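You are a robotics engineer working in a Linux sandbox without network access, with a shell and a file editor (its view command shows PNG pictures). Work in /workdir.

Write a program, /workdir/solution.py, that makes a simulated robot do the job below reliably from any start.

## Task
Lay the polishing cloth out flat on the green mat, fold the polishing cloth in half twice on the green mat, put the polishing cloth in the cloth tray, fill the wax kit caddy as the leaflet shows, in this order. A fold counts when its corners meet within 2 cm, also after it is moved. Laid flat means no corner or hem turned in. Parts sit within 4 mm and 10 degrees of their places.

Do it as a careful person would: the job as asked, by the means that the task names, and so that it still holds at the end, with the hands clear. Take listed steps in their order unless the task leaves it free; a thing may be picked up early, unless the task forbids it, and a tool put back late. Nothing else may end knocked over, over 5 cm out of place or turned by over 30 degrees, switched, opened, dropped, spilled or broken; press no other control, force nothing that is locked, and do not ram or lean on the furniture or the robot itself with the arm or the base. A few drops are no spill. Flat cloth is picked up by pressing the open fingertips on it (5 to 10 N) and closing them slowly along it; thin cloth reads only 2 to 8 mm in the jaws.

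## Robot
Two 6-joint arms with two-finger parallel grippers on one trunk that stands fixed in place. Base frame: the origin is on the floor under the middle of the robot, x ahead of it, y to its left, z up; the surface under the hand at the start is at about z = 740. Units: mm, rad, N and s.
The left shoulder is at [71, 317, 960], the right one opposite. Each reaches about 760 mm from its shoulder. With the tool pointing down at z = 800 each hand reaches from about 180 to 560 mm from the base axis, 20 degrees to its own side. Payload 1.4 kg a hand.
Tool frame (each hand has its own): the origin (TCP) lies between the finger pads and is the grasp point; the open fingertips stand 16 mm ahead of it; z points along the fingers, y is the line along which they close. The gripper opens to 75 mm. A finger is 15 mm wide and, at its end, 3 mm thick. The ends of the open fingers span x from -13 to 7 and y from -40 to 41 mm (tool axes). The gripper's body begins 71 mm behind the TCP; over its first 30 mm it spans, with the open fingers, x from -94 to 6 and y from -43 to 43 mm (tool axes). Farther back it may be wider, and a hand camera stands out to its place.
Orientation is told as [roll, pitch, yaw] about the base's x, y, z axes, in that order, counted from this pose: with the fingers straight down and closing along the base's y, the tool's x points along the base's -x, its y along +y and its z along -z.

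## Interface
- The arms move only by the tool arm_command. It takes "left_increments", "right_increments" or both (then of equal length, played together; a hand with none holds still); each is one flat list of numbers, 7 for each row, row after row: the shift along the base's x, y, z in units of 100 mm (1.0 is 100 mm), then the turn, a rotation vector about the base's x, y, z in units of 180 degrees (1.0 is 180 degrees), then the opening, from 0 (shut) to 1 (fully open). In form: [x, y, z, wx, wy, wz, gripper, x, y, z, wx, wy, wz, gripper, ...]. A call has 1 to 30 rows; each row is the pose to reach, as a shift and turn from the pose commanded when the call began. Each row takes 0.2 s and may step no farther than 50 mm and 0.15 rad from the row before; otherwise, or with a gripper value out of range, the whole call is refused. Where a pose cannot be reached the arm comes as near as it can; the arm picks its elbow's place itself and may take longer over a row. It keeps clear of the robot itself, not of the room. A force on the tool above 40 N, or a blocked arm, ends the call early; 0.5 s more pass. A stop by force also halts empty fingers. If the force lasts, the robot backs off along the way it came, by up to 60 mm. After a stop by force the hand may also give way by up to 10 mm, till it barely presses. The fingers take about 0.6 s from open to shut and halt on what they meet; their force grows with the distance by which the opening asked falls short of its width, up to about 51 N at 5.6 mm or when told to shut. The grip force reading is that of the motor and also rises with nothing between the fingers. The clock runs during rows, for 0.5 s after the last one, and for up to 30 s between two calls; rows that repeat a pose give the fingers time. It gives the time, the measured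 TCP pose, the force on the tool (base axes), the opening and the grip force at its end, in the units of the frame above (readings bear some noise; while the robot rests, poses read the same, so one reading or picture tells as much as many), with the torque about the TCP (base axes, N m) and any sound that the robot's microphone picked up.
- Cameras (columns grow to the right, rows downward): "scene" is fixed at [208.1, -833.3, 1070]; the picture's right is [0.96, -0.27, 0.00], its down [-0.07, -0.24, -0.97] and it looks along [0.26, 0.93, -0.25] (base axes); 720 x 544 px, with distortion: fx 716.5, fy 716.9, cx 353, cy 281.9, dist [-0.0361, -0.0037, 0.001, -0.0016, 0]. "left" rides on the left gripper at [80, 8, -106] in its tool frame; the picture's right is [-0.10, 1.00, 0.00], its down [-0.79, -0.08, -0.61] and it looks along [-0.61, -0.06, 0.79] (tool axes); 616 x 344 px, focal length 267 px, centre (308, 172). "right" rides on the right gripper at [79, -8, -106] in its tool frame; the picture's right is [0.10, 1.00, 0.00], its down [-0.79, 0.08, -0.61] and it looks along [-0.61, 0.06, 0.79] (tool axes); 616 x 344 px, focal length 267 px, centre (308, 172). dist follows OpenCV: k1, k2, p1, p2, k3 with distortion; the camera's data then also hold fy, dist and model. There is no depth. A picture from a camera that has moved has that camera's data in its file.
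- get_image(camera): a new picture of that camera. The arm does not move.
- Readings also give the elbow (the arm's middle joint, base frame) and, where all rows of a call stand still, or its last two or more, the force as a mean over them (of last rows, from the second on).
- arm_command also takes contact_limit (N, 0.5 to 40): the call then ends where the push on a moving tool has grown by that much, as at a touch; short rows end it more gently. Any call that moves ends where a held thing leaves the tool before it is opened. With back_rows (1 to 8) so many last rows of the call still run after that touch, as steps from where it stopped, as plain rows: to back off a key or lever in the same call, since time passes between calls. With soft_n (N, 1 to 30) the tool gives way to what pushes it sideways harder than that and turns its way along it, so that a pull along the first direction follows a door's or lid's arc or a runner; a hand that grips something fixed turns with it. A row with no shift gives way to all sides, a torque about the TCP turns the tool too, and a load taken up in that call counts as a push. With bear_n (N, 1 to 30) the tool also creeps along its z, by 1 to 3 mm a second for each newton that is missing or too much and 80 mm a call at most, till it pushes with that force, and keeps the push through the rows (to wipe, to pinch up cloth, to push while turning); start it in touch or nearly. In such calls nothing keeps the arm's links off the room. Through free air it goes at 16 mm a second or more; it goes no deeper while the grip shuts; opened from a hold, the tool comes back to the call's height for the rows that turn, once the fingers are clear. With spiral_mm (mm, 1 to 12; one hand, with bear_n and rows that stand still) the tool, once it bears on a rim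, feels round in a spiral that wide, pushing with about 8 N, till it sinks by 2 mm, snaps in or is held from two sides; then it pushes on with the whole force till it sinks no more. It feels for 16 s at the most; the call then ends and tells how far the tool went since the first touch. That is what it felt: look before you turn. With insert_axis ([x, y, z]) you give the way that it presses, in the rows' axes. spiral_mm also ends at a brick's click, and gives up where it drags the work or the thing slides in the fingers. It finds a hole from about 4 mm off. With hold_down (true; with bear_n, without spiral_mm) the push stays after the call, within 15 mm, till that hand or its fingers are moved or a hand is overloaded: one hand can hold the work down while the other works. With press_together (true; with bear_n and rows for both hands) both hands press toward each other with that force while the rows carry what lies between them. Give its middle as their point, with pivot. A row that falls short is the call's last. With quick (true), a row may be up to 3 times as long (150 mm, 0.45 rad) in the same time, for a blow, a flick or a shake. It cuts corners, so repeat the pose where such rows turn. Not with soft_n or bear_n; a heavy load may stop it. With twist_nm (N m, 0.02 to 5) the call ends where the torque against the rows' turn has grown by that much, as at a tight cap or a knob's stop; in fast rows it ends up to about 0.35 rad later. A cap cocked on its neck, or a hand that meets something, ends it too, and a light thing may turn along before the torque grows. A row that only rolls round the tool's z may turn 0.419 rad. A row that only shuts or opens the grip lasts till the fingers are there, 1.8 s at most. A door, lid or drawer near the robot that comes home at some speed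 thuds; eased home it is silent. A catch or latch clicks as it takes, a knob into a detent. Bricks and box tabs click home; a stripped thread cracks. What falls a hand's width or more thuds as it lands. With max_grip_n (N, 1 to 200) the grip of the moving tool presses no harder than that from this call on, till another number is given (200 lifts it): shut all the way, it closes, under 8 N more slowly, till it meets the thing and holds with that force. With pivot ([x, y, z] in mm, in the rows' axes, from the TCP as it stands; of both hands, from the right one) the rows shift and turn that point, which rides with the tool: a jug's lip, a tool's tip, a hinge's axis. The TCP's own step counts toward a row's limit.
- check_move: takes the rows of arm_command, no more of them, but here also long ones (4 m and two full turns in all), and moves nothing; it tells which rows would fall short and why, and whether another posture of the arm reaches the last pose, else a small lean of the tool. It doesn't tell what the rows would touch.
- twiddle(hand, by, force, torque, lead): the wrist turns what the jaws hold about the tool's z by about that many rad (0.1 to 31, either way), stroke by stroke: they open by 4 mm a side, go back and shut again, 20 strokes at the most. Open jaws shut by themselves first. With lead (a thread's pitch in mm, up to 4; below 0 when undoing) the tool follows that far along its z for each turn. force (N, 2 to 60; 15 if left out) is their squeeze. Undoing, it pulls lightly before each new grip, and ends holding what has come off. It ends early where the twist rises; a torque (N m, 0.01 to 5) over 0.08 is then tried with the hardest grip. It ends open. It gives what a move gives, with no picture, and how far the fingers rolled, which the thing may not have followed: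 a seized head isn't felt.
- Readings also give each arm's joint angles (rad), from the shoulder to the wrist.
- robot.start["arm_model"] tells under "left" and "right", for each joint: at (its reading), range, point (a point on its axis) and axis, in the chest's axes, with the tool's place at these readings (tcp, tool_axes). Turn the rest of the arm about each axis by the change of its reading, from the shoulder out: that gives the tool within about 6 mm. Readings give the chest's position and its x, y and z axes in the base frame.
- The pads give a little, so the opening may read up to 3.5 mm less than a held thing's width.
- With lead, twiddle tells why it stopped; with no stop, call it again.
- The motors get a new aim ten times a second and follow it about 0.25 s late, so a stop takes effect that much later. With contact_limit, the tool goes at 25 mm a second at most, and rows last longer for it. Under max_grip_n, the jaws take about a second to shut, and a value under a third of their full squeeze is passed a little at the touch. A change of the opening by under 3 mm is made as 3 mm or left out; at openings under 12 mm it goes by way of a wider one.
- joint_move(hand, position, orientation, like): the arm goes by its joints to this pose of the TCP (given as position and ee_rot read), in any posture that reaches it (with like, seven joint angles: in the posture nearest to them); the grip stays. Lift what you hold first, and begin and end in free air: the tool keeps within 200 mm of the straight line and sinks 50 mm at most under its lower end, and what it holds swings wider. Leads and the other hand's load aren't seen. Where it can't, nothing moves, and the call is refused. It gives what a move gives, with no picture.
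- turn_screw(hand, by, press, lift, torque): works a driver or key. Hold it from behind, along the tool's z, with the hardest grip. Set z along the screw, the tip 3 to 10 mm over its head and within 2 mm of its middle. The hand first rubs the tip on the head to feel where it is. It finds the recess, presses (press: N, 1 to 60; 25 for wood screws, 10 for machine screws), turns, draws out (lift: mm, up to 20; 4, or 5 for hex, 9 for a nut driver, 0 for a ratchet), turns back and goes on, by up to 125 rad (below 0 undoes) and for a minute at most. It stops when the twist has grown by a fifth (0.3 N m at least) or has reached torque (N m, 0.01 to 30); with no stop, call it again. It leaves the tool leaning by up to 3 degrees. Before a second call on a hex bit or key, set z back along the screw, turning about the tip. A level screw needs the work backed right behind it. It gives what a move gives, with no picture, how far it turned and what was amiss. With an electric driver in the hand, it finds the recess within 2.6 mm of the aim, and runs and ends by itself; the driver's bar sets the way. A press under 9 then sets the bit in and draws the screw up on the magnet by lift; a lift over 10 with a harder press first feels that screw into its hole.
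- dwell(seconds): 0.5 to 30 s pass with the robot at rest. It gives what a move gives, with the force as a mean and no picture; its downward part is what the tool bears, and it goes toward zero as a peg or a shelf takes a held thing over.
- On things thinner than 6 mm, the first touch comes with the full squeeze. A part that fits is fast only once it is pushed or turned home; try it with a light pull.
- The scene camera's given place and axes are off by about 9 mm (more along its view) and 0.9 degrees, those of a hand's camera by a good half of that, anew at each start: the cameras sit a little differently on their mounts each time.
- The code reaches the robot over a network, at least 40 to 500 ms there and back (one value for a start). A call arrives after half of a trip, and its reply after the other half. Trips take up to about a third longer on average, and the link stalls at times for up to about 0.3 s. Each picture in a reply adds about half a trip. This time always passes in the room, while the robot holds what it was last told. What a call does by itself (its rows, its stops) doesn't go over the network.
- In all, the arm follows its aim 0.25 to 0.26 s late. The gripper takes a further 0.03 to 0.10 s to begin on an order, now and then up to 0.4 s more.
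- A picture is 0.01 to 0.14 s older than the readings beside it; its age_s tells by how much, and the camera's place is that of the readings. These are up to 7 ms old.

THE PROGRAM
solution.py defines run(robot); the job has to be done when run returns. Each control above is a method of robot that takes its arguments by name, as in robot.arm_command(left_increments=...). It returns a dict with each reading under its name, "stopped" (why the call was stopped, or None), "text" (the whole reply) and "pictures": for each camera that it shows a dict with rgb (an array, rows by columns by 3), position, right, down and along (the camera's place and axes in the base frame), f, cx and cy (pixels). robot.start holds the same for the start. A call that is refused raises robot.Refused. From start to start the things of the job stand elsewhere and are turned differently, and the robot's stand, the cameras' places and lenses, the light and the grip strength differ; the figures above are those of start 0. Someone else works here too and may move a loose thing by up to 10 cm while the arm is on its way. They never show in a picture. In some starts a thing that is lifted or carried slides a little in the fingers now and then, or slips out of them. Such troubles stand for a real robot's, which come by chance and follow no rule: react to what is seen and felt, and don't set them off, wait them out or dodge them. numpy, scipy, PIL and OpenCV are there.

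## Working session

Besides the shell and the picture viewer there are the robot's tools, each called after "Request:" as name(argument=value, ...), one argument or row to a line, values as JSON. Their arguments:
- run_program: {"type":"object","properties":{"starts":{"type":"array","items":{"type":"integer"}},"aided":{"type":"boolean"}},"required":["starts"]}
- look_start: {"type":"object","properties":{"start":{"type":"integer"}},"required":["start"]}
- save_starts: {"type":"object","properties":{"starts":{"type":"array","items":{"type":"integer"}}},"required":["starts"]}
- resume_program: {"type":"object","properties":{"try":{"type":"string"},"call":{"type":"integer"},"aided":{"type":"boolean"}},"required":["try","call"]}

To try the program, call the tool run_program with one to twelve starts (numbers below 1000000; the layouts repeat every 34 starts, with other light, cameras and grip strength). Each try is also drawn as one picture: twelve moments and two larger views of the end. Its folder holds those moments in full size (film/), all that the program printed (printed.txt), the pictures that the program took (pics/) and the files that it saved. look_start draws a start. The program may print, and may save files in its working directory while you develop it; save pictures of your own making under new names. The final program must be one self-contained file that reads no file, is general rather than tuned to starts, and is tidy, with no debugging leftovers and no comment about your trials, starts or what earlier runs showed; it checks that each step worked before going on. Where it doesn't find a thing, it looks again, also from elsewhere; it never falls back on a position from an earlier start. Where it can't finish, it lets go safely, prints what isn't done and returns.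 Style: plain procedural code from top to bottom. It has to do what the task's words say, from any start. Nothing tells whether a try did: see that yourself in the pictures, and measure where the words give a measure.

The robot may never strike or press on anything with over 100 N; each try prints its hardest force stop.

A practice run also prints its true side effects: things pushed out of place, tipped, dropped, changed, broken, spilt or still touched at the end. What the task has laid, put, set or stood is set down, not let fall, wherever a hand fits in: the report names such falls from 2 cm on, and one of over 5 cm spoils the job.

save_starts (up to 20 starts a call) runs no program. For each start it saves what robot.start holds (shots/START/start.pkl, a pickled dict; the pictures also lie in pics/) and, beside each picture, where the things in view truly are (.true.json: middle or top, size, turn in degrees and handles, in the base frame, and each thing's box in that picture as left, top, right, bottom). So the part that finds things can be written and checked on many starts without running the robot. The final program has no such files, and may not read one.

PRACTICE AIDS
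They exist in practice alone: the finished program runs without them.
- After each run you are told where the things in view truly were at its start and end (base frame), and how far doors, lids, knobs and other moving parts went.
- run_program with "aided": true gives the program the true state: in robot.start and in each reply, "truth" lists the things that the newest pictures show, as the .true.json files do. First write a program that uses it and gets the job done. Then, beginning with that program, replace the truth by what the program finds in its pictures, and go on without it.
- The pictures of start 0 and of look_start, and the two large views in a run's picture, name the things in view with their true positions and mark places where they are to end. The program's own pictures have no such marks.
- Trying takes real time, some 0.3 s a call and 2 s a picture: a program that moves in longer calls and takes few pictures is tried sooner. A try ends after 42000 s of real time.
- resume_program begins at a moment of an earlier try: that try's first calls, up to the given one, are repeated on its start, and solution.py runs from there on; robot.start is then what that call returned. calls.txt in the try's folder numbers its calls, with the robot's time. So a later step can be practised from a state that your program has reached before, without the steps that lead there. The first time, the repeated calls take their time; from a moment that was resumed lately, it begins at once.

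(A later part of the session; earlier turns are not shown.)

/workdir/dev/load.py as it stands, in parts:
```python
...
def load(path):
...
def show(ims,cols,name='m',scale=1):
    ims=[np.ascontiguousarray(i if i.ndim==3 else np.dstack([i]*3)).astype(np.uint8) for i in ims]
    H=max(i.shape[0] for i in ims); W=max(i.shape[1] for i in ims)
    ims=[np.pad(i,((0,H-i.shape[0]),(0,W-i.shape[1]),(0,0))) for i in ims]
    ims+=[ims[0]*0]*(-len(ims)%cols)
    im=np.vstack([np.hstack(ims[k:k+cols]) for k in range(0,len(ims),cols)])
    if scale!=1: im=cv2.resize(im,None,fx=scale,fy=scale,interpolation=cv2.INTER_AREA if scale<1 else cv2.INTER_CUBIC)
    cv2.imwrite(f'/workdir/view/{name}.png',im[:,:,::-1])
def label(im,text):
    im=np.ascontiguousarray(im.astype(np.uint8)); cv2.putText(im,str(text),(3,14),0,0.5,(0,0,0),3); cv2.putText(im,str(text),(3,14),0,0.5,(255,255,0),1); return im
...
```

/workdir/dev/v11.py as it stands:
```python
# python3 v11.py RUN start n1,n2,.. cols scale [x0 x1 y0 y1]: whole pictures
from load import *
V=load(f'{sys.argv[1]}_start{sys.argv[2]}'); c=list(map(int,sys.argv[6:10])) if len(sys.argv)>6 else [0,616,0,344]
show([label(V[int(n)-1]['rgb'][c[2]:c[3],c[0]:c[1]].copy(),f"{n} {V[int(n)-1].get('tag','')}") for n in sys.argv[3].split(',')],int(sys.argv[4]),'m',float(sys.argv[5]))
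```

```bash
cd /workdir; cat src/p2_motion.py
```

```text
# ---------------------------------------------------------------- clearance

def hand_points(opening):
    """Points on the fingers, the gripper's body and the camera's stick, in the tool frame."""
    points = []
    for z, back, thick in FINGER_PROFILE:
        for x, side in itertools.product(np.linspace(6, back, 2 + int(6 - back) // 22), (-1, 1)):
            points += [(x, side * opening / 2, z), (x, side * (opening / 2 + thick * (1 - (6 - x) / 170)), z)]
    points += itertools.product((-94, -69, -44, -19, 6), (-47, -24, 0, 24, 47), (-71, -98))
    points += [(x, 0, -112) for x in (20, 40, 60)]
    points += itertools.product((70, 100), (-19, 0, 19), (-96, -126))
    return np.array(points, float)


def arm_balls(hand, q):
    """Centres and radii of balls that cover the wrist and the two long links."""
    places, _, position, axes = chain(hand, q + errors_of(hand)[OFFSET])
    shoulder, elbow, knuckle, wrist = (places[..., k, :] for k in (1, 2, 3, 4))
    centres = [wrist + axes[..., 2] * 40, wrist, (wrist + knuckle) / 2, knuckle]
    centres += [elbow + (knuckle - elbow) * k / 4 for k in range(4)] + [(shoulder + elbow) / 2]
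    return np.stack(centres, -2) + errors_of(hand)[SHIFT], np.array([36, 52, 52, 42, 45, 40, 40, 40, 45.0])


def box_distance(points, box):
    centre, axes, half = box
    beyond = np.abs((points - centre) @ axes) - half
    return length(np.maximum(beyond, 0)) + np.minimum(beyond.max(-1), 0)


def post_distance(out, up):
    """Distance from a cylinder for points that lie so far beyond its side and beyond its end."""
    return np.hypot(np.maximum(out, 0), np.maximum(up, 0)) + np.minimum(np.maximum(out, up), 0)


def part_distance(points, name, foot, axis):
    height = (points - foot) @ axis
    out = length(points - foot - height[..., None] * axis)
    return np.min([post_distance(out - radius, np.maximum(height - high, -height)) for radius, _, high, _ in KIT[name]["bands"]], 0)


def trunk_distance(points):
    """Distance from points, as the robot reads them, to the zone round its trunk that it will not enter."""
    chest = box_distance(points, (np.array([-20.0, 0, 875]), np.eye(3), np.array([150.0, 400, 45])))
    waist = box_distance(points, (np.array([0.0, 0, 760]), np.eye(3), np.array([155.0, 405, 95]))) - 13
    shoulders = post_distance(np.hypot(points[..., 0] - 60, np.abs(points[..., 1]) - 300) - 62, points[..., 2] - 995)
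    return np.min([chest, waist, shoulders, length(points[..., :2] - (-40, 0)) - 60], 0)


def room_distance(points, ignore=()):
    """Distance from points to the nearest thing that stands on the table."""
    nearest = np.full(points.shape[:-1], 999.0)
    for name, box in state["fixtures"].items():
        if name not in ignore:
            nearest = np.minimum(nearest, box_distance(points, box))
    for name, part in state["parts"].items():
        if name not in ignore:
            nearest = np.minimum(nearest, part_distance(points, name, part["foot"], part["axis"]))
    return nearest


def clearance(hand, q, opening, ignore=(), other=None):
    """Least gap between an arm at q and the room, the trunk or the other arm; the fingertips may touch the table."""
    model = hand_points(opening)
    points, read = (position[..., None, :] + model @ np.swapaxes(axes, -1, -2) for position, axes in (true_pose(hand, q), chain(hand, q)[2:]))
    centres, radii = (part[..., :8, :] if part.ndim > 1 else part[:8] for part in arm_balls(hand, q))
    gap = np.min([room_distance(points, ignore).min(-1), trunk_distance(read).min(-1), points[..., model[:, 2] < -30, 2].min(-1) - TABLE_Z,
                  (np.minimum(room_distance(centres, ignore), trunk_distance(centres)) - radii).min(-1)], 0)
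    if "arm" not in ignore:
        other = state["goal"][OTHER[hand]] if other is None else other
        gap = np.minimum(gap, arms_gap(hand, q, other))
    return np.nan_to_num(gap, nan=-99.0)


def padded_balls(hand, q):
    """Centres and radii of balls that cover an arm and its hand, with the margin that the robot keeps by itself."""
    pairs = np.array([[0, 12, -2, 22], [-15, 18, -30, 30], [-48, 20, -56, 34], [-10, 20, -58, 32], [-72, 22, -85, 38], [-22, 22, -85, 38]], float)
    hand_balls = np.vstack([pairs, pairs * (1, -1, 1, 1), [[45, 0, -112, 23], [86, 0, -112, 36]]])
    centres, radii = arm_balls(hand, q)
    position, axes = true_pose(hand, q)
    return (np.concatenate([centres, position[..., None, :] + hand_balls[:, :3] @ np.swapaxes(axes, -1, -2)], -2),
            np.r_[radii + (15, 19, 19, 22, 33, 22, 22, 22, 25), hand_balls[:, 3]])


def arms_gap(hand, q, other):
    """Least gap between this arm at q and the other one at its angles."""
    (mine, my_radii), (theirs, their_radii) = padded_balls(hand, q), padded_balls(OTHER[hand], other)
    squares = np.sum(mine ** 2, -1)[..., :, None] + np.sum(theirs ** 2, -1)[..., None, :] - 2 * mine @ np.swapaxes(theirs, -1, -2)
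    return (np.sqrt(np.abs(squares)) - my_radii[:, None] - their_radii).min((-1, -2))


# ---------------------------------------------------------------- motion

def goal_pose(hand):
    return true_pose(hand, state["goal"][hand])


def straight(first, second, count):
    """Poses on the line from one pose to another, without the first."""
    share = np.arange(1, count + 1)[:, None] / count
    return first[0] + share * (second[0] - first[0]), spun(share * turn_between(first[1], second[1])) @ first[1]


def line_rows(hand, start, position, axes, step):
    """Rows on a straight line, as far as the arm reaches."""
    first = true_pose(hand, start)
    count = max(length(position - first[0]) / step, length(turn_between(first[1], axes)) / min(0.12, step / 120))
    rows = motor_angles(hand, *straight(first, (position, axes), int(np.ceil(count + 1e-6))))
    reached = np.cumprod(~np.isnan(rows).any(1)) > 0
    return rows[reached] if reached.any() else start[None]


def joint_rows(hand, start, end, step):
    shares = np.linspace(0, 1, 41)
    effort = np.r_[0, np.cumsum(row_effort(hand, start + shares[:, None] * (end - start), step, 0.12) + 1e-9)]
    shares = np.interp(np.linspace(0, effort[-1], int(np.ceil(effort[-1])) + 1)[1:], effort, shares)
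    return start + shares[:, None] * (end - start)


def play(paths, grips=None, rest=0, push=0.0, drags=None, **options):
    """Run rows of motor angles, for one hand or both. Tells whether all were carried out.

    The fingertips press down with push, and sideways with their hand's drag times as much.
    """
    grips, drags = grips or {}, drags or {}
    count = rest + max([len(rows) for rows in paths.values()] + [np.size(grip) for grip in grips.values()])
    tracks, pieces = {}, np.ones(count, int)
    for hand in set(paths) | set(grips):
        rows, grip = np.reshape(paths.get(hand, state["goal"][hand]), (-1, 6)), np.atleast_1d(grips.get(hand, state["grip"][hand]))
        if np.isnan(rows).any():
            raise GiveUp("a pose is out of reach")
        aims = motor_aims(hand, prolonged(rows, count), np.outer(prolonged(np.atleast_1d(push), count), np.r_[drags.get(hand, (0, 0)), -1]))
        tracks[hand] = aims, prolonged(grip, count)
        fine = row_effort(hand, between(aims, np.arange(4 * count + 1) / 4), 46.0, 0.138).reshape(count, 4)
        pieces = np.maximum(pieces, np.ceil(4 * fine.max(1)).astype(int))
    marks = np.concatenate([row + np.arange(1, number + 1) / number for row, number in enumerate(pieces)])
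    for begin in range(0, len(marks), 30):
        increments = {}
        for hand, (aims, grip) in tracks.items():
            chunk = marks[begin:begin + 30]
            increments[hand + "_increments"] = to_increments(hand, between(aims, chunk), grip[np.ceil(chunk - 1e-9).astype(int) - 1])
        try:
            reading = state["reading"] = state["robot"].arm_command(**increments, **options)
        except state["robot"].Refused:
            reading = dict(state["reading"], stopped="refused")
        state.setdefault("calls", []).append(({hand: state["aim"][hand].copy() for hand in HANDS}, {k: v for k, v in reading.items() if k not in ("pictures", "text")}, options))  #DEV
        for hand in tracks:  #DEV
            log(" ", hand, len(increments[hand + "_increments"]) // 7, "rows to", goal_pose(hand)[0], "off", tool_pose(hand)[0] - goal_pose(hand)[0], "F", reading[hand + "_force"], "w", jaw_width(hand), reading["stopped"] or "", [(k, v) for k, v in reading.items() if not k.startswith(("left_", "right_", "chest", "time", "text", "pictures", "stopped", "truth", "left joints", "right joints", "stops so far"))] or "")  #DEV
        if reading["stopped"] or any("out of reach" in key for key in reading):
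            log("  TEXT", reading["stopped"], [line for line in reading["text"].splitlines() if not line.startswith(("left_", "right_", "chest", "time", "left joints", "right joints"))])  #DEV
            state["stopped"] = str(reading["stopped"])
            for hand in HANDS:
                if "now the measured one" in state["stopped"]:
                    take_over(hand, read_angles(hand))
                elif hand in tracks:
                    command_afresh(hand)
            return False
    return True


def take_over(hand, q):
    state["goal"][hand] = state["aim"][hand] = q
    state["sense"][hand], state["push"][hand] = np.zeros(6), np.zeros(3)


def command_afresh(hand):
    """After a call that ended early, command the pose at which the arm stands, or one a little higher."""
    reading, q = state["reading"], read_angles(hand)
    _, _, position, axes = chain(hand, q)
    for rise in (0.0, 10.0, 25.0):
        try:
            state["reading"] = state["robot"].joint_move(hand=hand, position=(position + rise * UP).tolist(),
                                                         orientation=reading[hand + "_ee_rot"], like=reading[hand + "_joint angles"])
        except state["robot"].Refused as e:
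            log("  TEXT afresh", e)  #DEV
            continue
        q = solve_chain(hand, position + rise * UP, axes)
        break
    take_over(hand, read_angles(hand) if np.isnan(q).any() else q)


def between(rows, marks):
    return np.stack([np.interp(marks, np.arange(len(rows)), column) for column in rows.T], -1)


def prolonged(rows, count):
    return rows[np.minimum(np.arange(count), len(rows) - 1)]


def row_effort(hand, rows, step, swing):
    """The steps from row to row, as shares of the longest allowed shift or turn."""
    _, _, positions, axes = chain(hand, rows)
    turns = Rotation.from_matrix(axes[1:] @ np.swapaxes(axes[:-1], 1, 2)).magnitude()
    return np.maximum(length(np.diff(positions, axis=0)) / step, turns / swing)


def motor_aims(hand, rows, pushes):
    """The aims for the motors, from the present one on: each joint is led by as much as friction, push and load hold it back."""
    aims, (weight, centre) = [state["aim"][hand]], state["load"].get(hand, (0.0, UP))
    for q, push in zip(rows, pushes):
        changed = np.any(q != state["goal"][hand]) or np.any(push != state["push"][hand])
        state["sense"][hand] = np.clip(state["sense"][hand] + (q - state["goal"][hand]) / 0.003, -1, 1)
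        state["goal"][hand], state["push"][hand] = q, push
        lead = FRICTION_LAG * state["sense"][hand] + yielding(hand, q, push) + yielding(hand, q, weight * UP, centre)
        aims.append(q + lead if changed else aims[-1])
    return np.array(aims)


def to_increments(hand, aims, grips):
    _, _, origin, origin_axes = chain(hand, state["aim"][hand])
    _, _, positions, axes = chain(hand, aims)
    state["aim"][hand], state["grip"][hand] = aims[-1], grips[-1]
    rows = np.c_[(positions - origin) / 100, turn_between(origin_axes, axes) / np.pi, np.clip(np.divide(grips, FULL_OPENING), 0, 1)]
    return rows.ravel().tolist()


def slide(hand, position, axes=None, step=25.0, grip=None, **options):
    """Move the tool on a straight line."""
    axes = goal_pose(hand)[1] if axes is None else axes
    rows = line_rows(hand, state["goal"][hand], np.asarray(position, float), axes, step)
    return play({hand: rows}, None if grip is None else {hand: grip}, **options)


def settle(hands, within=1.5, tries=2):
    """Push the joints that friction has left short of their goal."""
    for _ in range(tries):
        increments = {}
        for hand in hands:
            if length(tool_pose(hand)[0] - goal_pose(hand)[0]) > within:
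                q, aim = read_angles(hand), state["aim"][hand]
                missing = state["goal"][hand] + GEAR_PLAY * read_sense(hand) - q
                way = np.sign(missing)
                pushed = q + missing + way * np.maximum(FRICTION_LAG * 0.8, way * (aim - q))
                pushed = np.where(np.abs(missing) > 0.1 * DEG, pushed, aim)
                pushed = state["goal"][hand] + np.clip(pushed - state["goal"][hand], -2 * DEG, 2 * DEG)
                increments[hand + "_increments"] = to_increments(hand, pushed[None], [state["grip"][hand]])
        if not increments:
            return
        state["reading"] = state["robot"].arm_command(**increments)
        log("  settle", [tool_pose(hand)[0] - goal_pose(hand)[0] for hand in hands])  #DEV


def raised(hand, q, rise, retreat):
    """The posture that holds the tool higher and nearer, tilted outward as far as the wrist needs; or None."""
    position, axes = true_pose(hand, q)
    outward = np.array([np.cos(q[0]), np.sin(q[0]), 0.0])
    tilt, back = combinations(np.arange(0, 70, 6) * DEG, np.array([0.0, 25, 50, -25]))
    options = motor_angles(hand, position + rise * UP - (back[:, None] + retreat) * outward, spun(tilt[:, None] * np.cross(outward, UP)) @ axes)
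    cost = np.where(slack(options) > 0.01, tilt + np.abs(back) / 60, np.inf)
    return options[np.argmin(cost)] if np.isfinite(cost.min()) else None


def route(hand, end, opening, ignore=(), step=42.0, load=None):
    """Rows to a posture that keep clear of the room: direct if possible, else over the top."""
    start = state["goal"][hand]

    def gaps(rows):
        gap = clearance(hand, rows, opening, ignore)
        position, axes = true_pose(hand, rows)
        gap = np.minimum(gap, position[:, 2] - MAT_Z)
        if load is not None:
            points = position[:, None] + load @ np.swapaxes(axes, 1, 2)
            gap = np.minimum(gap, np.minimum(room_distance(points, ignore), points[..., 2] - TABLE_Z).min(-1))
        return gap

    first, last = gaps(np.array([start, end]))
    best, best_score = None, -np.inf
    for away, toward in sorted(itertools.product(((0, 0), (50, 0), (110, 0), (30, 65), (180, 0)), repeat=2), key=np.sum):
        stops = [start, raised(hand, start, *away) if any(away) else start, raised(hand, end, *toward) if any(toward) else end, end]
        if any(stop is None for stop in stops):
            continue
        legs = [(a, b) for a, b in zip(stops, stops[1:]) if a is not b]
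        fine = np.vstack([joint_rows(hand, a, b, 14.0) for a, b in legs])
        way = np.cumsum(length(np.diff(true_pose(hand, np.vstack([start, fine]))[0], axis=0)))
        wanted = np.minimum(25, np.minimum(first - 2 + 0.2 * way, last - 2 + 0.2 * (way[-1] - way)))
        gap = gaps(fine)
        score = (gap - wanted).min()
        if score > best_score and gap.min() > min(first, last, 6) - 5:
            best, best_score = legs, score
        if score >= 0:
            break
    if best_score < -15:
        return None
    return np.vstack([joint_rows(hand, a, b, step) for a, b in best])


def leaning(hand, position, axes):
    """Tilt, side tilt and spin of the tool, counted from the way that the arm reaches; the spin within the wrist's range."""
    rest = turn(2, -bearing(position - SHOULDER[hand])) @ axes @ TOOL_DOWN
    return np.stack([-np.arctan2(rest[..., 0, 2], rest[..., 2, 2]), -np.arcsin(rest[..., 1, 2]),
                     np.clip(np.arctan2(rest[..., 1, 0], rest[..., 1, 1]), -1.85, 1.85)], -1)


def tilted_postures(hand, positions, leanings, ignore=()):
    """For each position the postures with that leaning and any further tilt, and what each of them costs."""
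    tilt, side, spin = leanings.T[..., None]
    options = motor_angles(hand, positions[:, None], tool_turn(bearing(positions - SHOULDER[hand])[:, None], tilt + EXTRA_TILTS, side, spin))
    usable = (slack(options) > 0) & (np.abs(tilt + EXTRA_TILTS) < 40 * DEG + (positions[:, 2:] - MAT_Z - 20) / 200)
    gap = np.zeros(usable.shape)
    gap[usable] = clearance(hand, options[usable], 10.0, ("arm", *ignore))
    return options, np.where(gap > 0, EXTRA_TILTS ** 2 + (np.maximum(20 - gap, 0) / 10) ** 2, np.inf)


def carry_rows(hand, positions, axes, ignore=()):
    """Rows that take the TCP through the positions and end with these axes, tilted outward as far as the arm needs.

    A position that cannot be held is drawn toward the middle of the arm's range.
    """
    leanings = np.linspace(leaning(hand, *goal_pose(hand)), leaning(hand, positions[-1], axes), len(positions) + 1)[1:]
    options, cost = tilted_postures(hand, positions, leanings, ignore)
    for _ in range(20):
        beyond = ~np.isfinite(cost.min(1))
        if not beyond.any():
            break
        log("BEYOND", hand, positions[beyond].round().tolist())  #DEV
        easy = SHOULDER[hand] + at_height(380 * unit((positions - SHOULDER[hand])[:, :2]), -60)
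        positions = positions + 8 * beyond[:, None] * unit(easy - positions)
        options[beyond], cost[beyond] = tilted_postures(hand, positions[beyond], leanings[beyond], ignore)
    else:
        raise GiveUp("the %s hand cannot carry the cloth that way" % hand)
    cost[-1] *= 20
    jump = 16 * (EXTRA_TILTS[:, None] - EXTRA_TILTS) ** 2
    total, came_from = 16 * EXTRA_TILTS ** 2 + cost[0], []
    for row_cost in cost[1:]:
        came_from.append(np.argmin(total + jump, 1))
        total = np.min(total + jump, 1) + row_cost
    chosen = [int(np.argmin(total))]
    for links in came_from[::-1]:
        chosen.append(links[chosen[-1]])
    return options[np.arange(len(positions)), chosen[::-1]]


def parted(paths, ignore):
    """Both arms' rows with the tools leant so that the arms keep a gap; the TCPs go the same way."""
    poses = {hand: true_pose(hand, rows) for hand, rows in paths.items()}
    blend = np.maximum(1 - np.abs(np.linspace(0, 5, len(paths["left"]) + 1)[1:, None] - np.arange(1, 6)), 0)
    best, random = np.zeros((2, 5, 3)), np.random.default_rng(0)
    for spread in np.geomspace(0.25, 0.04, 30):
        trials = best + spread * random.normal(size=(24, 2, 5, 3)) * (random.random((24, 2, 5, 1)) < 0.35)
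        trials[0] = best
        rows, cost = {}, 0.0
        for hand, lean in zip(HANDS, np.moveaxis(blend @ trials, 1, 0)):
            rows[hand] = motor_angles(hand, poses[hand][0], spun(lean.reshape(-1, 3)).reshape(lean.shape + (3,)) @ poses[hand][1])
            cost = cost + length(lean) ** 2 + 1000 * np.maximum(-slack(rows[hand]), 0)
            cost = cost + (np.maximum(12 - clearance(hand, rows[hand], 10.0, ("arm", *ignore)), 0) / 7) ** 2
        cost = cost + (np.maximum(18 - arms_gap("left", rows["left"], rows["right"]), 0) / 7) ** 2
        chosen = np.argmin(np.nan_to_num(cost.sum(1), nan=np.inf))
        best = trials[chosen]
    return {hand: rows[hand][chosen] for hand in HANDS}


def carry(ways, step, axes=None, ignore=()):
    """Take one hand or both along their points, in step with each other, and on again if a slip ends the call."""
    ways = {hand: np.vstack([goal_pose(hand)[0], way]) for hand, way in ways.items()}
    legs = np.max([length(np.diff(way, axis=0)) for way in ways.values()], 0)
    along = np.r_[0, np.cumsum(legs + 1e-6)]
    marks = np.linspace(0, along[-1], int(np.ceil(along[-1] / step)) + 1)[1:]
    courses = {hand: (np.stack([np.interp(marks, along, column) for column in way.T], -1), axes[hand] if axes else goal_pose(hand)[1])
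               for hand, way in ways.items()}
    paths = {hand: carry_rows(hand, *course, ignore) for hand, course in courses.items()}
    if len(paths) == 2 and arms_gap("left", paths["left"], paths["right"]).min() < 12:
        paths = parted(paths, ignore)
    if len(paths) == 2:  #DEV
        log("GAP", int(arms_gap("left", paths["left"], paths["right"]).min()))  #DEV
    for _ in range(3):
        if play(paths):
            return True
        if "left the tool" not in state["stopped"]:
            break
        reached = np.argmin(sum(length(rows - state["goal"][hand]) for hand, rows in paths.items()))
        paths = {hand: rows[reached:] for hand, rows in paths.items()}
    return False


def within_reach(points, axes, way, most=240):
    """The least shift along a way after which each hand can hold its point, with a little to spare; or None."""
    for shift in sorted(np.arange(-most, most + 1, 10.0), key=abs):
        for hand, point in points.items():
            positions = point + np.outer([shift - 6, shift + 6], at_height(way, 0))
            if not np.isfinite(tilted_postures(hand, positions, leaning(hand, positions, axes[hand]))[1].min(1)).all():
                break
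        else:
            return shift
    return None


def travel(hand, end, grip=None, ignore=(), step=42.0, load=None):
    """Go to a posture through free air. Tells whether the arm got there."""
    opening = state["grip"][hand] if grip is None else grip
    for _ in range(2):
        rows = route(hand, end, max(opening, jaw_width(hand)), ignore, step, load)
        if rows is not None and play({hand: rows}, {hand: opening}):
            return True
        if OTHER[hand] not in state["holding"]:
            park(OTHER[hand])
    return False


def park(hand):
    """Fold an arm away, high up on its own side."""
    sign = 1 if hand == "left" else -1
    q = np.array([sign * 0.75, -0.15, 1.65, 1.35, 0.0, 0.0])
    if np.abs(state["goal"][hand] - q).max() > 0.05:
        rows = route(hand, q, jaw_width(hand))
        if rows is not None:
            play({hand: rows})
```

```bash
cd /workdir/dev; grep -n "picture" ../runs/035_start96/log.txt | sed -n 28,48p | cut -c1-60; python3 v11.py 035 96 30,31,32,39,40,41,42,43,44 3 0.85
```

```text
180: 147.6   490   picture 28 left MB 278
185: 150.2   501   picture 29 left MB 278
197: 158.9   538   picture 30 left MB 278
203: 164.4   555   picture 31 left MB 278
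207: 167.5   563   picture 32 left MB 278
216: 176.8   589   picture 33 left MB 278
221: 179.8   596   picture 34 left MB 278
225: 184.9   608   picture 35 left MB 278
232: 190.1   620   picture 36 left MB 278
241: 199.8   643   picture 37 left MB 278
250: 209.4   666   picture 38 left MB 278
259: 217.9   689   picture 39 left MB 278
265: 223.1   710   picture 40 left MB 278
269: 227.1   721   picture 41 left MB 278
276: 230.1   730   picture 42 left MB 278
283: 235.7   745   picture 43 left MB 280
291: 242.9   764   picture 44 left MB 280
296: 249.7   784   picture 45 left MB 280
300: 252.6   794   picture 46 left MB 280
312: 267.6   832   picture 47 left MB 280
315: 270.2   839   picture 48 left MB 280
```

View /workdir/view/m.png

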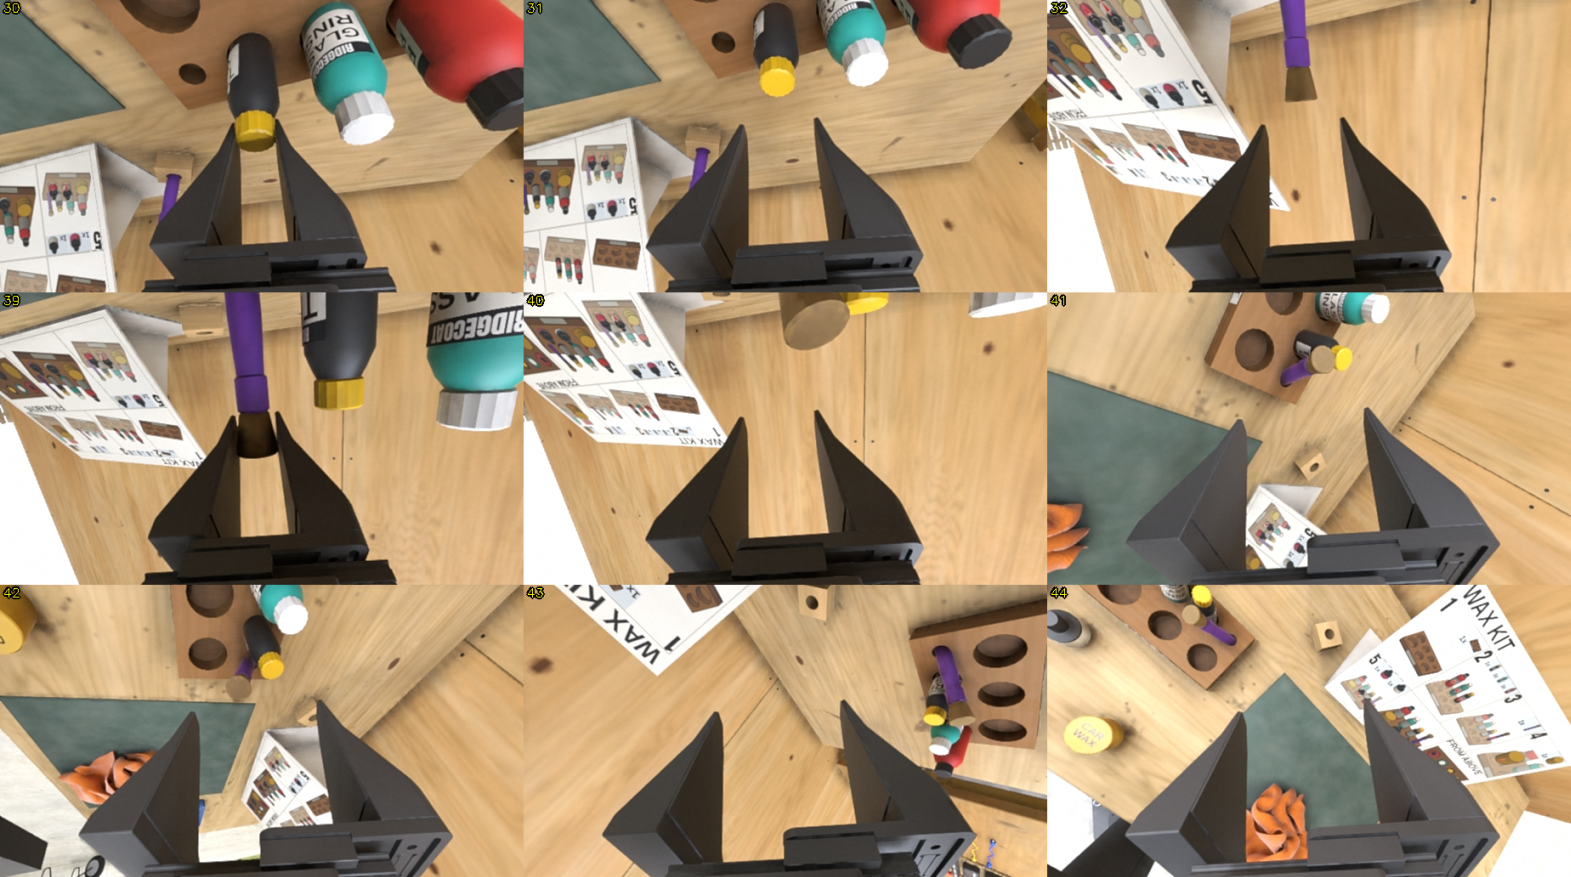

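```bash
cd /workdir/dev; for s in 74 76 90 94 95 69 71 79 87; do echo "== $s"; grep -E "picture|brush" ../runs/035_start$s/log.txt | grep -B1 -E "GRIP detail|GRIPPED detail|HELD detail|LOW detail|SEATED detail" | grep -E "picture|GRIP |LOW" | cut -c1-90 | awk '{printf "%s | ", $0} END {print ""}' | sed 's/  */ /g; s/left MB [0-9]*//g' | cut -c1-520; done; cat load.py
```

```text
== 74
 169.8 565 picture 31  | 169.8 566 GRIP detailing brush cost 0.8 ('tilt', 21, 'clear', 78) | 183.3 596 picture 33  | 189.0 609 picture 34  | 198.3 632 picture 35  | 198.3 632 LOW detailing brush [-2.7 1. ] 746.1558668484505 | 204.0 645 picture 36  | 
== 76
 139.4 470 picture 30  | 139.4 471 GRIP detailing brush cost 9.8 ('tilt', 70, 'clear', 24) | 153.1 511 picture 32  | 159.5 529 picture 33  | 163.6 538 picture 34  | 167.8 548 picture 35  | 176.3 569 picture 36  | 176.3 570 LOW detailing brush [ 2.9 -2. ] 751.7208745784371 | 181.3 581 picture 37  | 
== 90
 170.8 592 picture 39  | 170.8 593 GRIP detailing brush cost 3.2 ('tilt', 42, 'clear', 58) | 181.7 614 picture 41  | 184.0 620 picture 42  | 187.8 630 picture 43  | 191.8 640 picture 44  | 199.8 663 picture 45  | 199.8 663 LOW detailing brush [0.5 0. ] 747.382746798223 | 204.7 676 picture 46  | 
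== 94
 190.7 619 picture 42  | 190.7 620 GRIP detailing brush cost 2.9 ('tilt', 42, 'clear', 71) | 203.0 660 picture 44  | 206.7 674 picture 45  | 214.4 708 picture 46  | 214.4 708 LOW detailing brush [-6.1 -3.5] 749.1989390832883 | 218.9 726 picture 47  | 220.8 734 picture 48  | 
== 95
 256.1 875 picture 43  | 256.1 876 GRIP detailing brush cost 6.7 ('tilt', 56, 'clear', 77) | 258.7 884 GRIP detailing brush cost 7.6 ('tilt', 62, 'clear', 74) | 270.3 920 picture 46  | 273.1 931 picture 47  | 278.5 949 picture 48  | 284.0 969 picture 49  | 292.8 1004 picture 50  | 292.8 1004 LOW detailing brush [-0.7 3. ] 749.3032966744515 | 298.0 1021 picture 51  | 
== 69
 187.7 643 picture 38  | 187.7 644 GRIP detailing brush cost 7.8 ('tilt', 62, 'clear', 31) | 197.9 665 picture 40  | 200.0 671 picture 41  | 203.9 681 picture 42  | 207.8 696 picture 43  | 216.0 732 picture 44  | 216.0 732 LOW detailing brush [ 0.1 -0.5] 750.2054319650107 | 220.9 753 picture 45  | 
== 71
 205.0 646 picture 33  | 205.0 646 GRIP detailing brush cost 2.1 ('tilt', 35, 'clear', 77) | 220.8 675 picture 35  | 225.9 690 picture 36  | 230.7 708 picture 37  | 235.8 727 picture 38  | 245.6 765 picture 39  | 245.6 766 LOW detailing brush [-7.1 -3.2] 751.1932641530028 | 251.8 789 picture 40  | 
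== 79
 165.7 551 picture 29  | 165.7 552 GRIP detailing brush cost 1.8 ('tilt', 35, 'clear', 77) | 180.5 578 picture 31  | 186.0 592 picture 32  | 190.3 605 picture 33  | 194.9 616 picture 34  | 205.8 658 picture 35  | 216.4 705 picture 36  | 227.3 751 picture 37  | 236.9 793 picture 38  | 236.9 794 LOW detailing brush [-11.7 -6.3] 750.0846147263712 | 242.7 815 picture 39  | 245.5 823 picture 40  | 250.0 836 picture 41  | 263.1 876 GRIP detailing brush cost 0.5 ('tilt', 21, 'clear', 56) | 269.2 893 GRIP detailing brush c
== 87
 192.4 648 picture 40  | 192.4 649 GRIP detailing brush cost 2.9 ('tilt', 42, 'clear', 77) | 204.3 688 picture 42  | 207.1 701 picture 43  | 211.4 719 picture 44  | 215.6 739 picture 45  | 224.0 778 picture 46  | 224.0 778 LOW detailing brush [-8.5 -3.3] 748.7123945404884 | 229.0 799 picture 47  | 231.4 807 picture 48  | 236.1 820 picture 49  | 242.1 837 picture 50  | 249.5 862 GRIP detailing brush cost 1.0 ('tilt', 28, 'clear', 68) | 256.6 882 GRIP detailing brush cost 1.0 ('tilt', 27, 'clear', 52) | 259.7 892 GRI
import sys,os,pickle,glob,time; sys.path.insert(0,'/workdir'); os.chdir('/tmp')
import solution as S
from solution import *
np.set_printoptions(precision=1,suppress=True,linewidth=200)
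def load(path):
    d=pickle.load(open(path if path.startswith('/') else '/workdir/runs/'+path+'/views.pkl','rb'))
    state.clear(); state.update(d); state['pictures']=d['views']; state['t0']=time.time()
    state.setdefault('load',{}); state.setdefault('seated',[]); state.setdefault('hints',{})
    if any('rgb' not in v for v in d['views']):
        files=sorted(glob.glob('/workdir/runs/'+path+'/pics/*_[lr]*.png'),key=lambda f:int(os.path.basename(f).split('_')[0])); table={}
        for f in files:
            im=cv2.imread(f)[:,:,::-1]; table[int(im.sum())]=im
        for v in d['views']:
            if 'rgb' not in v: v['rgb']=np.ascontiguousarray(table.get(v['sum'],np.zeros((344,616,3),np.uint8)))
    for v in d['views']: v['soft']=cv2.GaussianBlur(v['rgb'].astype(np.float32),(0,0),0.8)+4
    for v in d['views']:
        if 'free' not in v:
            v['free']=free_pixels(v['hand'],v['opening'])
            if 'other' in v:
                px=table_grid((0,0),v['free'].shape[::-1],1)
                v['free'][behind_arm(v['place'],v['place']+rays(v,px),OTHER[v['hand']],v['other'])]=0
    return d['views']
def show(ims,cols,name='m',scale=1):
    ims=[np.ascontiguousarray(i if i.ndim==3 else np.dstack([i]*3)).astype(np.uint8) for i in ims]
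    H=max(i.shape[0] for i in ims); W=max(i.shape[1] for i in ims)
    ims=[np.pad(i,((0,H-i.shape[0]),(0,W-i.shape[1]),(0,0))) for i in ims]
    ims+=[ims[0]*0]*(-len(ims)%cols)
    im=np.vstack([np.hstack(ims[k:k+cols]) for k in range(0,len(ims),cols)])
    if scale!=1: im=cv2.resize(im,None,fx=scale,fy=scale,interpolation=cv2.INTER_AREA if scale<1 else cv2.INTER_CUBIC)
    cv2.imwrite(f'/workdir/view/{name}.png',im[:,:,::-1])
def label(im,text):
    im=np.ascontiguousarray(im.astype(np.uint8)); cv2.putText(im,str(text),(3,14),0,0.5,(0,0,0),3); cv2.putText(im,str(text),(3,14),0,0.5,(255,255,0),1); return im
def ortho(vs,cell=1.0,half=(230,280),z=MAT_Z+2):
    vs=vs if isinstance(vs,list) else [vs]
    m=errors_of('mat')
    x,y=np.meshgrid(np.arange(half[0],-half[0],-cell),np.arange(half[1],-half[1],-cell),indexing='ij')
    P=at_height(np.stack([x+m[0],y+m[1]],-1),z)
    im=np.zeros(x.shape+(3,),np.uint8)
    for v in vs[::-1]:
        ok=sees(v,P); im[ok]=sample(v['rgb'],np.clip(project(v,P),-9,9999))[ok]
    def pix(xy): 
        xy=np.asarray(xy)[...,:2]; return np.stack([(half[1]-(xy[...,1]-m[1]))/cell,(half[0]-(xy[...,0]-m[0]))/cell],-1).round().astype(np.int32)
    return im,pix
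def tp(p): return tuple(int(a) for a in p)
def mat_offset(run):
    import json,re
    s=int(run.split('start')[1].split('/')[0])%34
    T={0:(440,100),1:(490,-200),2:(340,150),3:(440,150),4:(390,-100),5:(390,100),6:(340,0),7:(440,150),8:(490,-100),9:(440,0),10:(440,50),11:(390,100),12:(440,-150),13:(390,150),14:(490,-100),15:(340,100),16:(340,100),17:(440,0),18:(390,0),19:(440,100),20:(490,-100),21:(490,-100),22:(440,250),23:(390,0),24:(440,150),25:(440,150),26:(440,-50),27:(490,0),28:(440,-150),29:(490,-100),30:(490,-100),31:(390,0),32:(390,-100),33:(390,-100)}
    c=np.array(T[s],float)
    return lambda xy: from_local('mat',np.asarray(xy,float)[...,:2]-c)
```

```bash
cd /workdir/dev; cat > v23.py <<'EOF'
from load import *
ims=[]
for s,n in ((74,33),(74,34),(74,35),(71,35),(71,38),(71,39),(79,31),(79,34),(79,38),(90,44),(87,45),(87,46)):
    V=load(f'035_start{s}'); im=V[n-1]['rgb'][0:200,220:380].copy()
    ims.append(label(cv2.resize(im,None,fx=2,fy=2,interpolation=cv2.INTER_CUBIC),f'{s} {n}'))
show(ims,6,'m',0.82)
EOF
python3 v23.py
```

```text
(no output)
```

View /workdir/view/m.png

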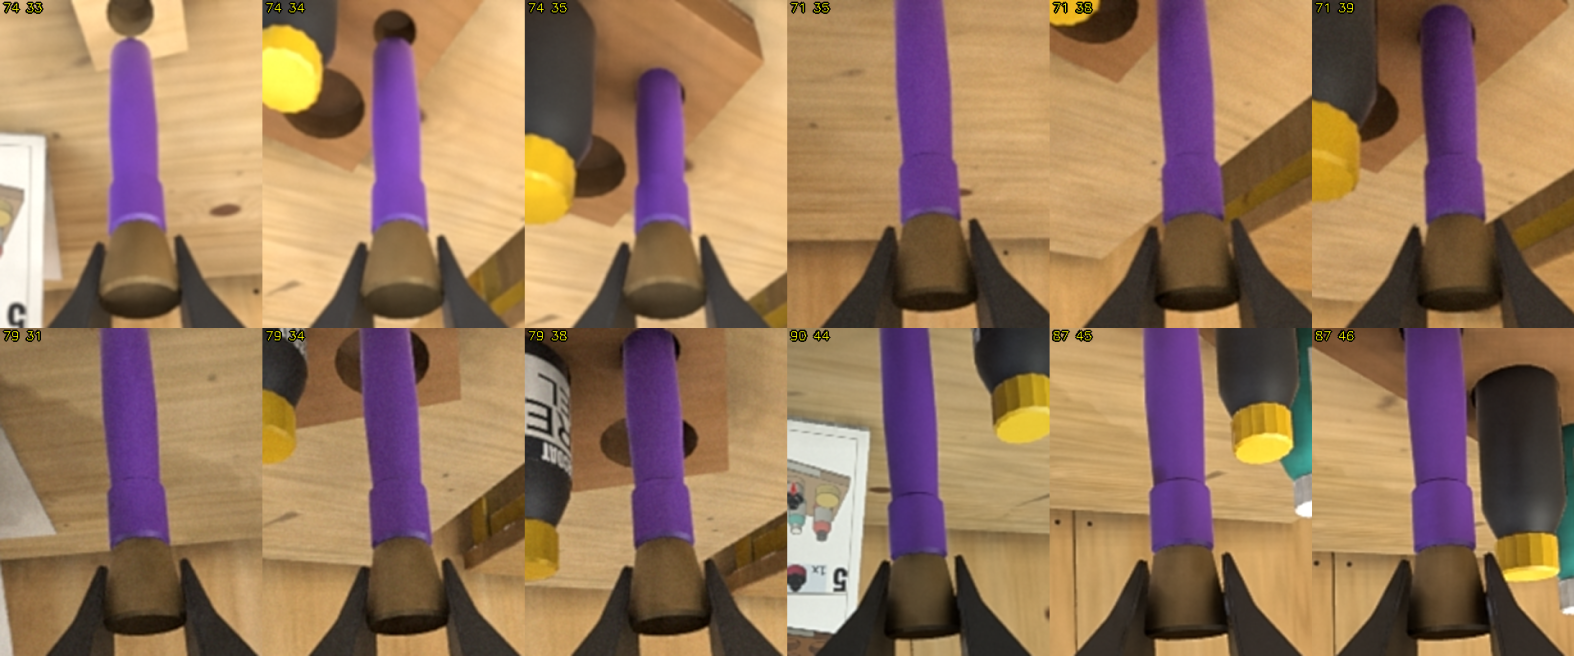

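```bash
cd /workdir/dev; sed -n '247,400p' ../runs/035_start71/log.txt | grep -E "picture|GRIP |SEATED|LOW|SINK|caddy points" | cut -c1-130 | head -60; python3 v11.py 035 71 40,41,42,43,44,45,46,47,48,49,50,51,52,53,54,55 4 0.64
```

```text
 251.8   789 SEATED detailing brush match 0.74 off [-1.4  1.2  2.4]
 251.8   791 GRIP car wax tin cost 2.2 ('tilt', 21, 'clear', 17)
 257.3   805   picture 41 left MB 280
 275.1   853   picture 42 left MB 280
 278.2   862   picture 43 left MB 280
 282.9   874   picture 44 left MB 280
 282.9   877 GRIP car wax tin cost 2.2 ('tilt', 21, 'clear', 20)
 288.6   891   picture 45 left MB 282
 307.1   940   picture 46 left MB 282
 310.0   949   picture 47 left MB 282
 310.0   952 GRIP car wax tin cost 2.2 ('tilt', 21, 'clear', 24)
 316.0   966   picture 48 left MB 282
 326.4   996   picture 49 left MB 282
 331.7  1016   picture 50 left MB 282
 337.7  1038   picture 51 left MB 282
 337.7  1039     caddy points 141 of 147 rms 0.47 surprise 2.0 shift [-0.6  0.6  0.6] turn [ 0.  -0.   0.3]
 337.7  1039     caddy points 140 of 142 rms 0.32 surprise 1.9 shift [-0.5  0.4  0.7] turn [ 0.1 -0.   0.2]
 342.6  1056   picture 52 left MB 282
 345.6  1065 SINK car wax tin foot [4.9 2.8] z 775.8 lean [ -2.8 -10.6]
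 350.4  1087 SINK car wax tin foot [-1.7 -1.8] z 773.8 lean [ -2.8 -10.6]
 353.6  1101   picture 53 left MB 282
 356.8  1110 SINK car wax tin foot [-4.9 -2.6] z 784.4 lean [ 0. 11.]
 361.7  1130 SINK car wax tin foot [ 2.  -0.7] z 773.8 lean [ 0. 11.]
 364.9  1145   picture 54 left MB 282
 368.0  1153 SINK car wax tin foot [3.1 3.2] z 784.5 lean [ 9.5 -5.5]
 372.9  1174 SINK car wax tin foot [-2.9  1.6] z 756.6 lean [ 9.5 -5.5]
 374.8  1182 SINK car wax tin foot [-3.  -1.7] z 754.9 lean [ 9.5 -5.5]
 377.2  1193 SINK car wax tin foot [-2.1 -3.9] z 754.1 lean [ 9.5 -5.5]
 377.2  1196   picture 55 left MB 282
 377.2  1196 LOW car wax tin [ 3.6 -2.5] 754.10190350085
 383.6  1214   picture 56 left MB 282
 383.6  1214 SEATED car wax tin match 0.60 off [-0.   0.3  0.5]
 383.6  1215 GRIP buffing pad cost 3.8 ('tilt', 28, 'clear', 31)
 389.4  1230   picture 57 left MB 282
 394.2  1243   picture 58 left MB 282
 397.4  1251   picture 59 left MB 282
 397.4  1253 GRIP buffing pad cost 3.7 ('tilt', 28, 'clear', 40)
 403.9  1268   picture 60 left MB 282
 416.4  1303   picture 61 left MB 282
 422.0  1323   picture 62 left MB 282
 427.0  1342   picture 63 left MB 282
 427.0  1342     caddy points 65 of 66 rms 0.29 surprise 1.3 shift [-0.6  0.6  0.1] turn [ 0.1 -0.1  0.1]
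 427.0  1342     caddy points 65 of 65 rms 0.29 surprise 1.2 shift [-0.4  0.5  0.1] turn [ 0.1 -0.   0.1]
 427.0  1346   picture 64 left MB 282
 440.8  1387 GRIP buffing pad cost 3.8 ('tilt', 28, 'clear', 36)
```

View /workdir/view/m.png

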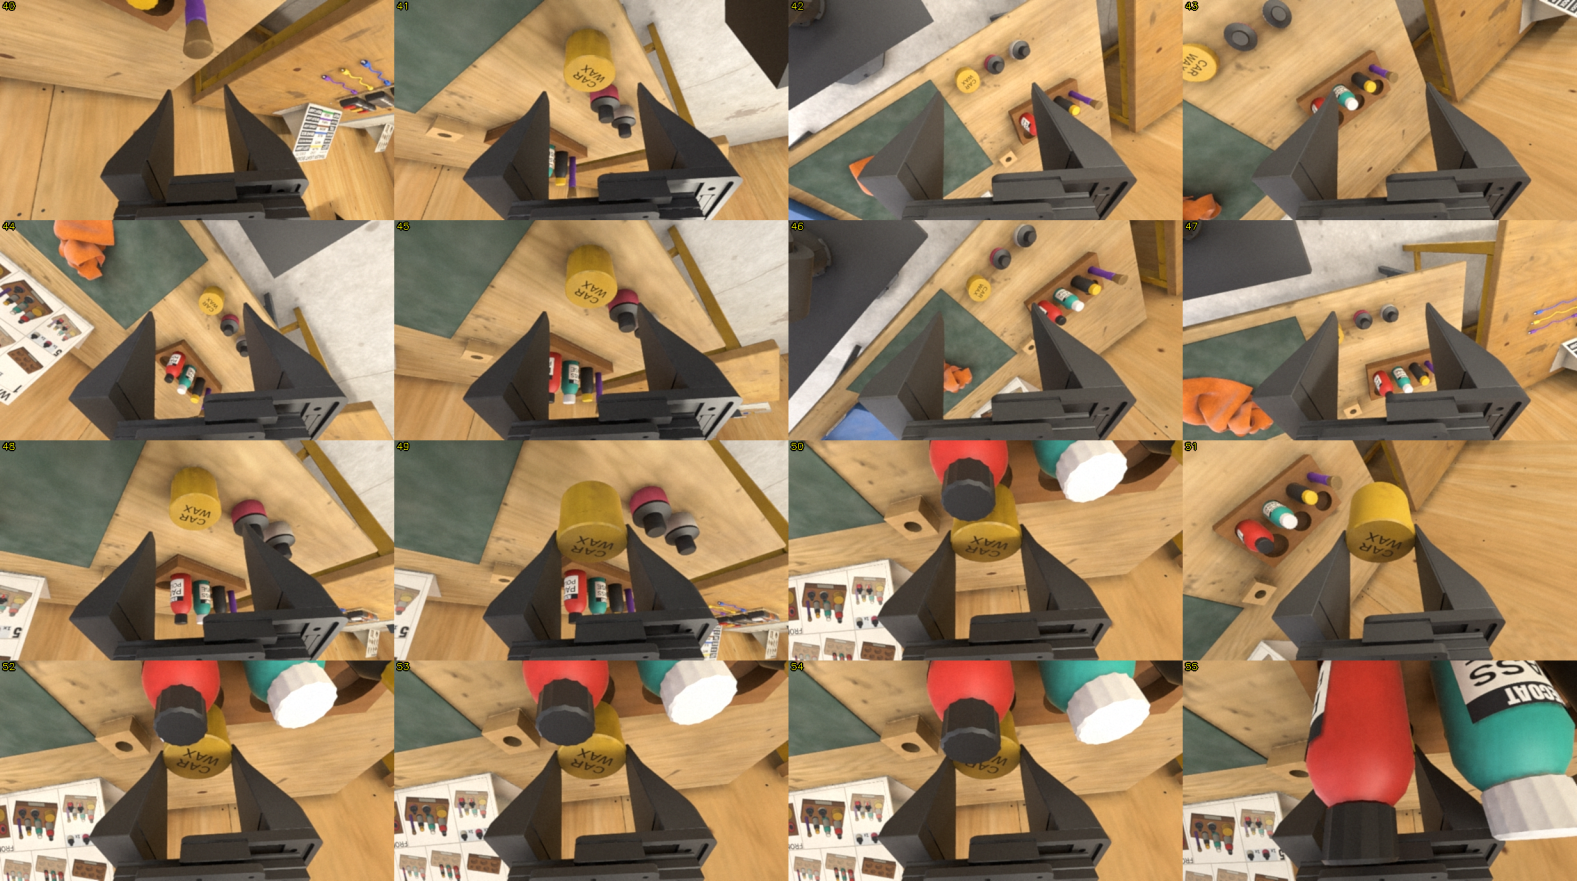

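```bash
cd /workdir/dev; sed -n '247,500p' ../runs/035_start71/log.txt | grep -E "SEEN|TAKEN|FAILED|GRIPPED|SEATED|LOW|part " | cut -c1-170 | head -50; grep -c picture ../runs/035_start71/log.txt;  python3 v11.py 035 71 56,57,58,59,60,61,62,63,64,65,66,67,68,69,70,71 4 0.64
```

```text
 251.8   789 SEATED detailing brush match 0.74 off [-1.4  1.2  2.4]
 257.3   805 SEEN car wax tin match 0.93 shift [3.  2.6 0. ]
 264.7   823 GRIPPED car wax tin width 54.9 force 26.1 off [ 1.   0.4 -0.8]
 271.4   842 TAKEN car wax tin False
 271.4   842 FAILED car wax tin stopped in row 4 (left hand): the held thing left the tool; the commanded pose is now the measured one 74.9
 282.9   876    part car wax tin [(0.97, [-137.0, 283.0], 740, 1.0), (0.8, [-155.0, 266.0], 769, -0.03), (0.8, [-119.0, 296.0], 769, -0.02)]
 288.6   892 SEEN car wax tin match 0.94 shift [1.9 1.7 0. ]
 297.2   913 GRIPPED car wax tin width 54.9 force 26.6 off [ 0.7 -0.3 -0.1]
 303.2   929 TAKEN car wax tin False
 303.2   929 FAILED car wax tin stopped in row 4 (left hand): the held thing left the tool; the commanded pose is now the measured one 74.5
 310.0   950    part car wax tin [(0.96, [-120.0, 278.0], 740, 1.0), (0.81, [-145.0, 280.0], 770, -0.05), (0.8, [-97.0, 282.0], 766, 0.03)]
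 316.0   966 SEEN car wax tin match 0.94 shift [0.6 0.7 0. ]
 324.5   988 GRIPPED car wax tin width 54.9 force 26.2 off [ 1.1 -0.1  0.9]
 326.4   996 TAKEN car wax tin True
 377.2  1196 LOW car wax tin [ 3.6 -2.5] 754.10190350085
 383.6  1214 SEATED car wax tin match 0.60 off [-0.   0.3  0.5]
 389.4  1231 SEEN buffing pad match -0.66 shift [53.8 93.1  0. ]
 389.4  1231 TAKEN buffing pad False
 389.4  1231 FAILED buffing pad None 42.0
 397.4  1252    part buffing pad [(0.82, [-53.0, 383.0], 740, 1.0), (0.57, [-49.0, 399.0], 763, -0.01), (0.56, [-79.0, 372.0], 778, -0.33)]
 403.9  1268 SEEN buffing pad match 0.85 shift [2.7 1.  0. ]
 414.5  1294 GRIPPED buffing pad width 18.2 force 15.1 off [-0.4  0.2  0.2]
 416.4  1303 TAKEN buffing pad True
 443.1  1395 SEEN buffing pad match 0.88 shift [-0.5 -2.5  0. ]
 454.0  1421 GRIPPED buffing pad width 17.8 force 15.6 off [0.3 1.1 0.1]
 456.0  1431 TAKEN buffing pad True
 481.3  1531 LOW buffing pad [-2.9 -0.9] 747.7254032009612
 487.5  1551 SEATED buffing pad match 0.65 off [-0.1  0.2 -1.9]
 492.5  1564 SEEN waxing pad match 0.90 shift [6.2 0.8 0. ]
 500.5  1576 GRIPPED waxing pad width 17.1 force 14.6 off [-0.4  0.  -0.2]
 502.3  1582 TAKEN waxing pad True
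 528.6  1643 LOW waxing pad [1.3 2.8] 765.6058428129151
83
```

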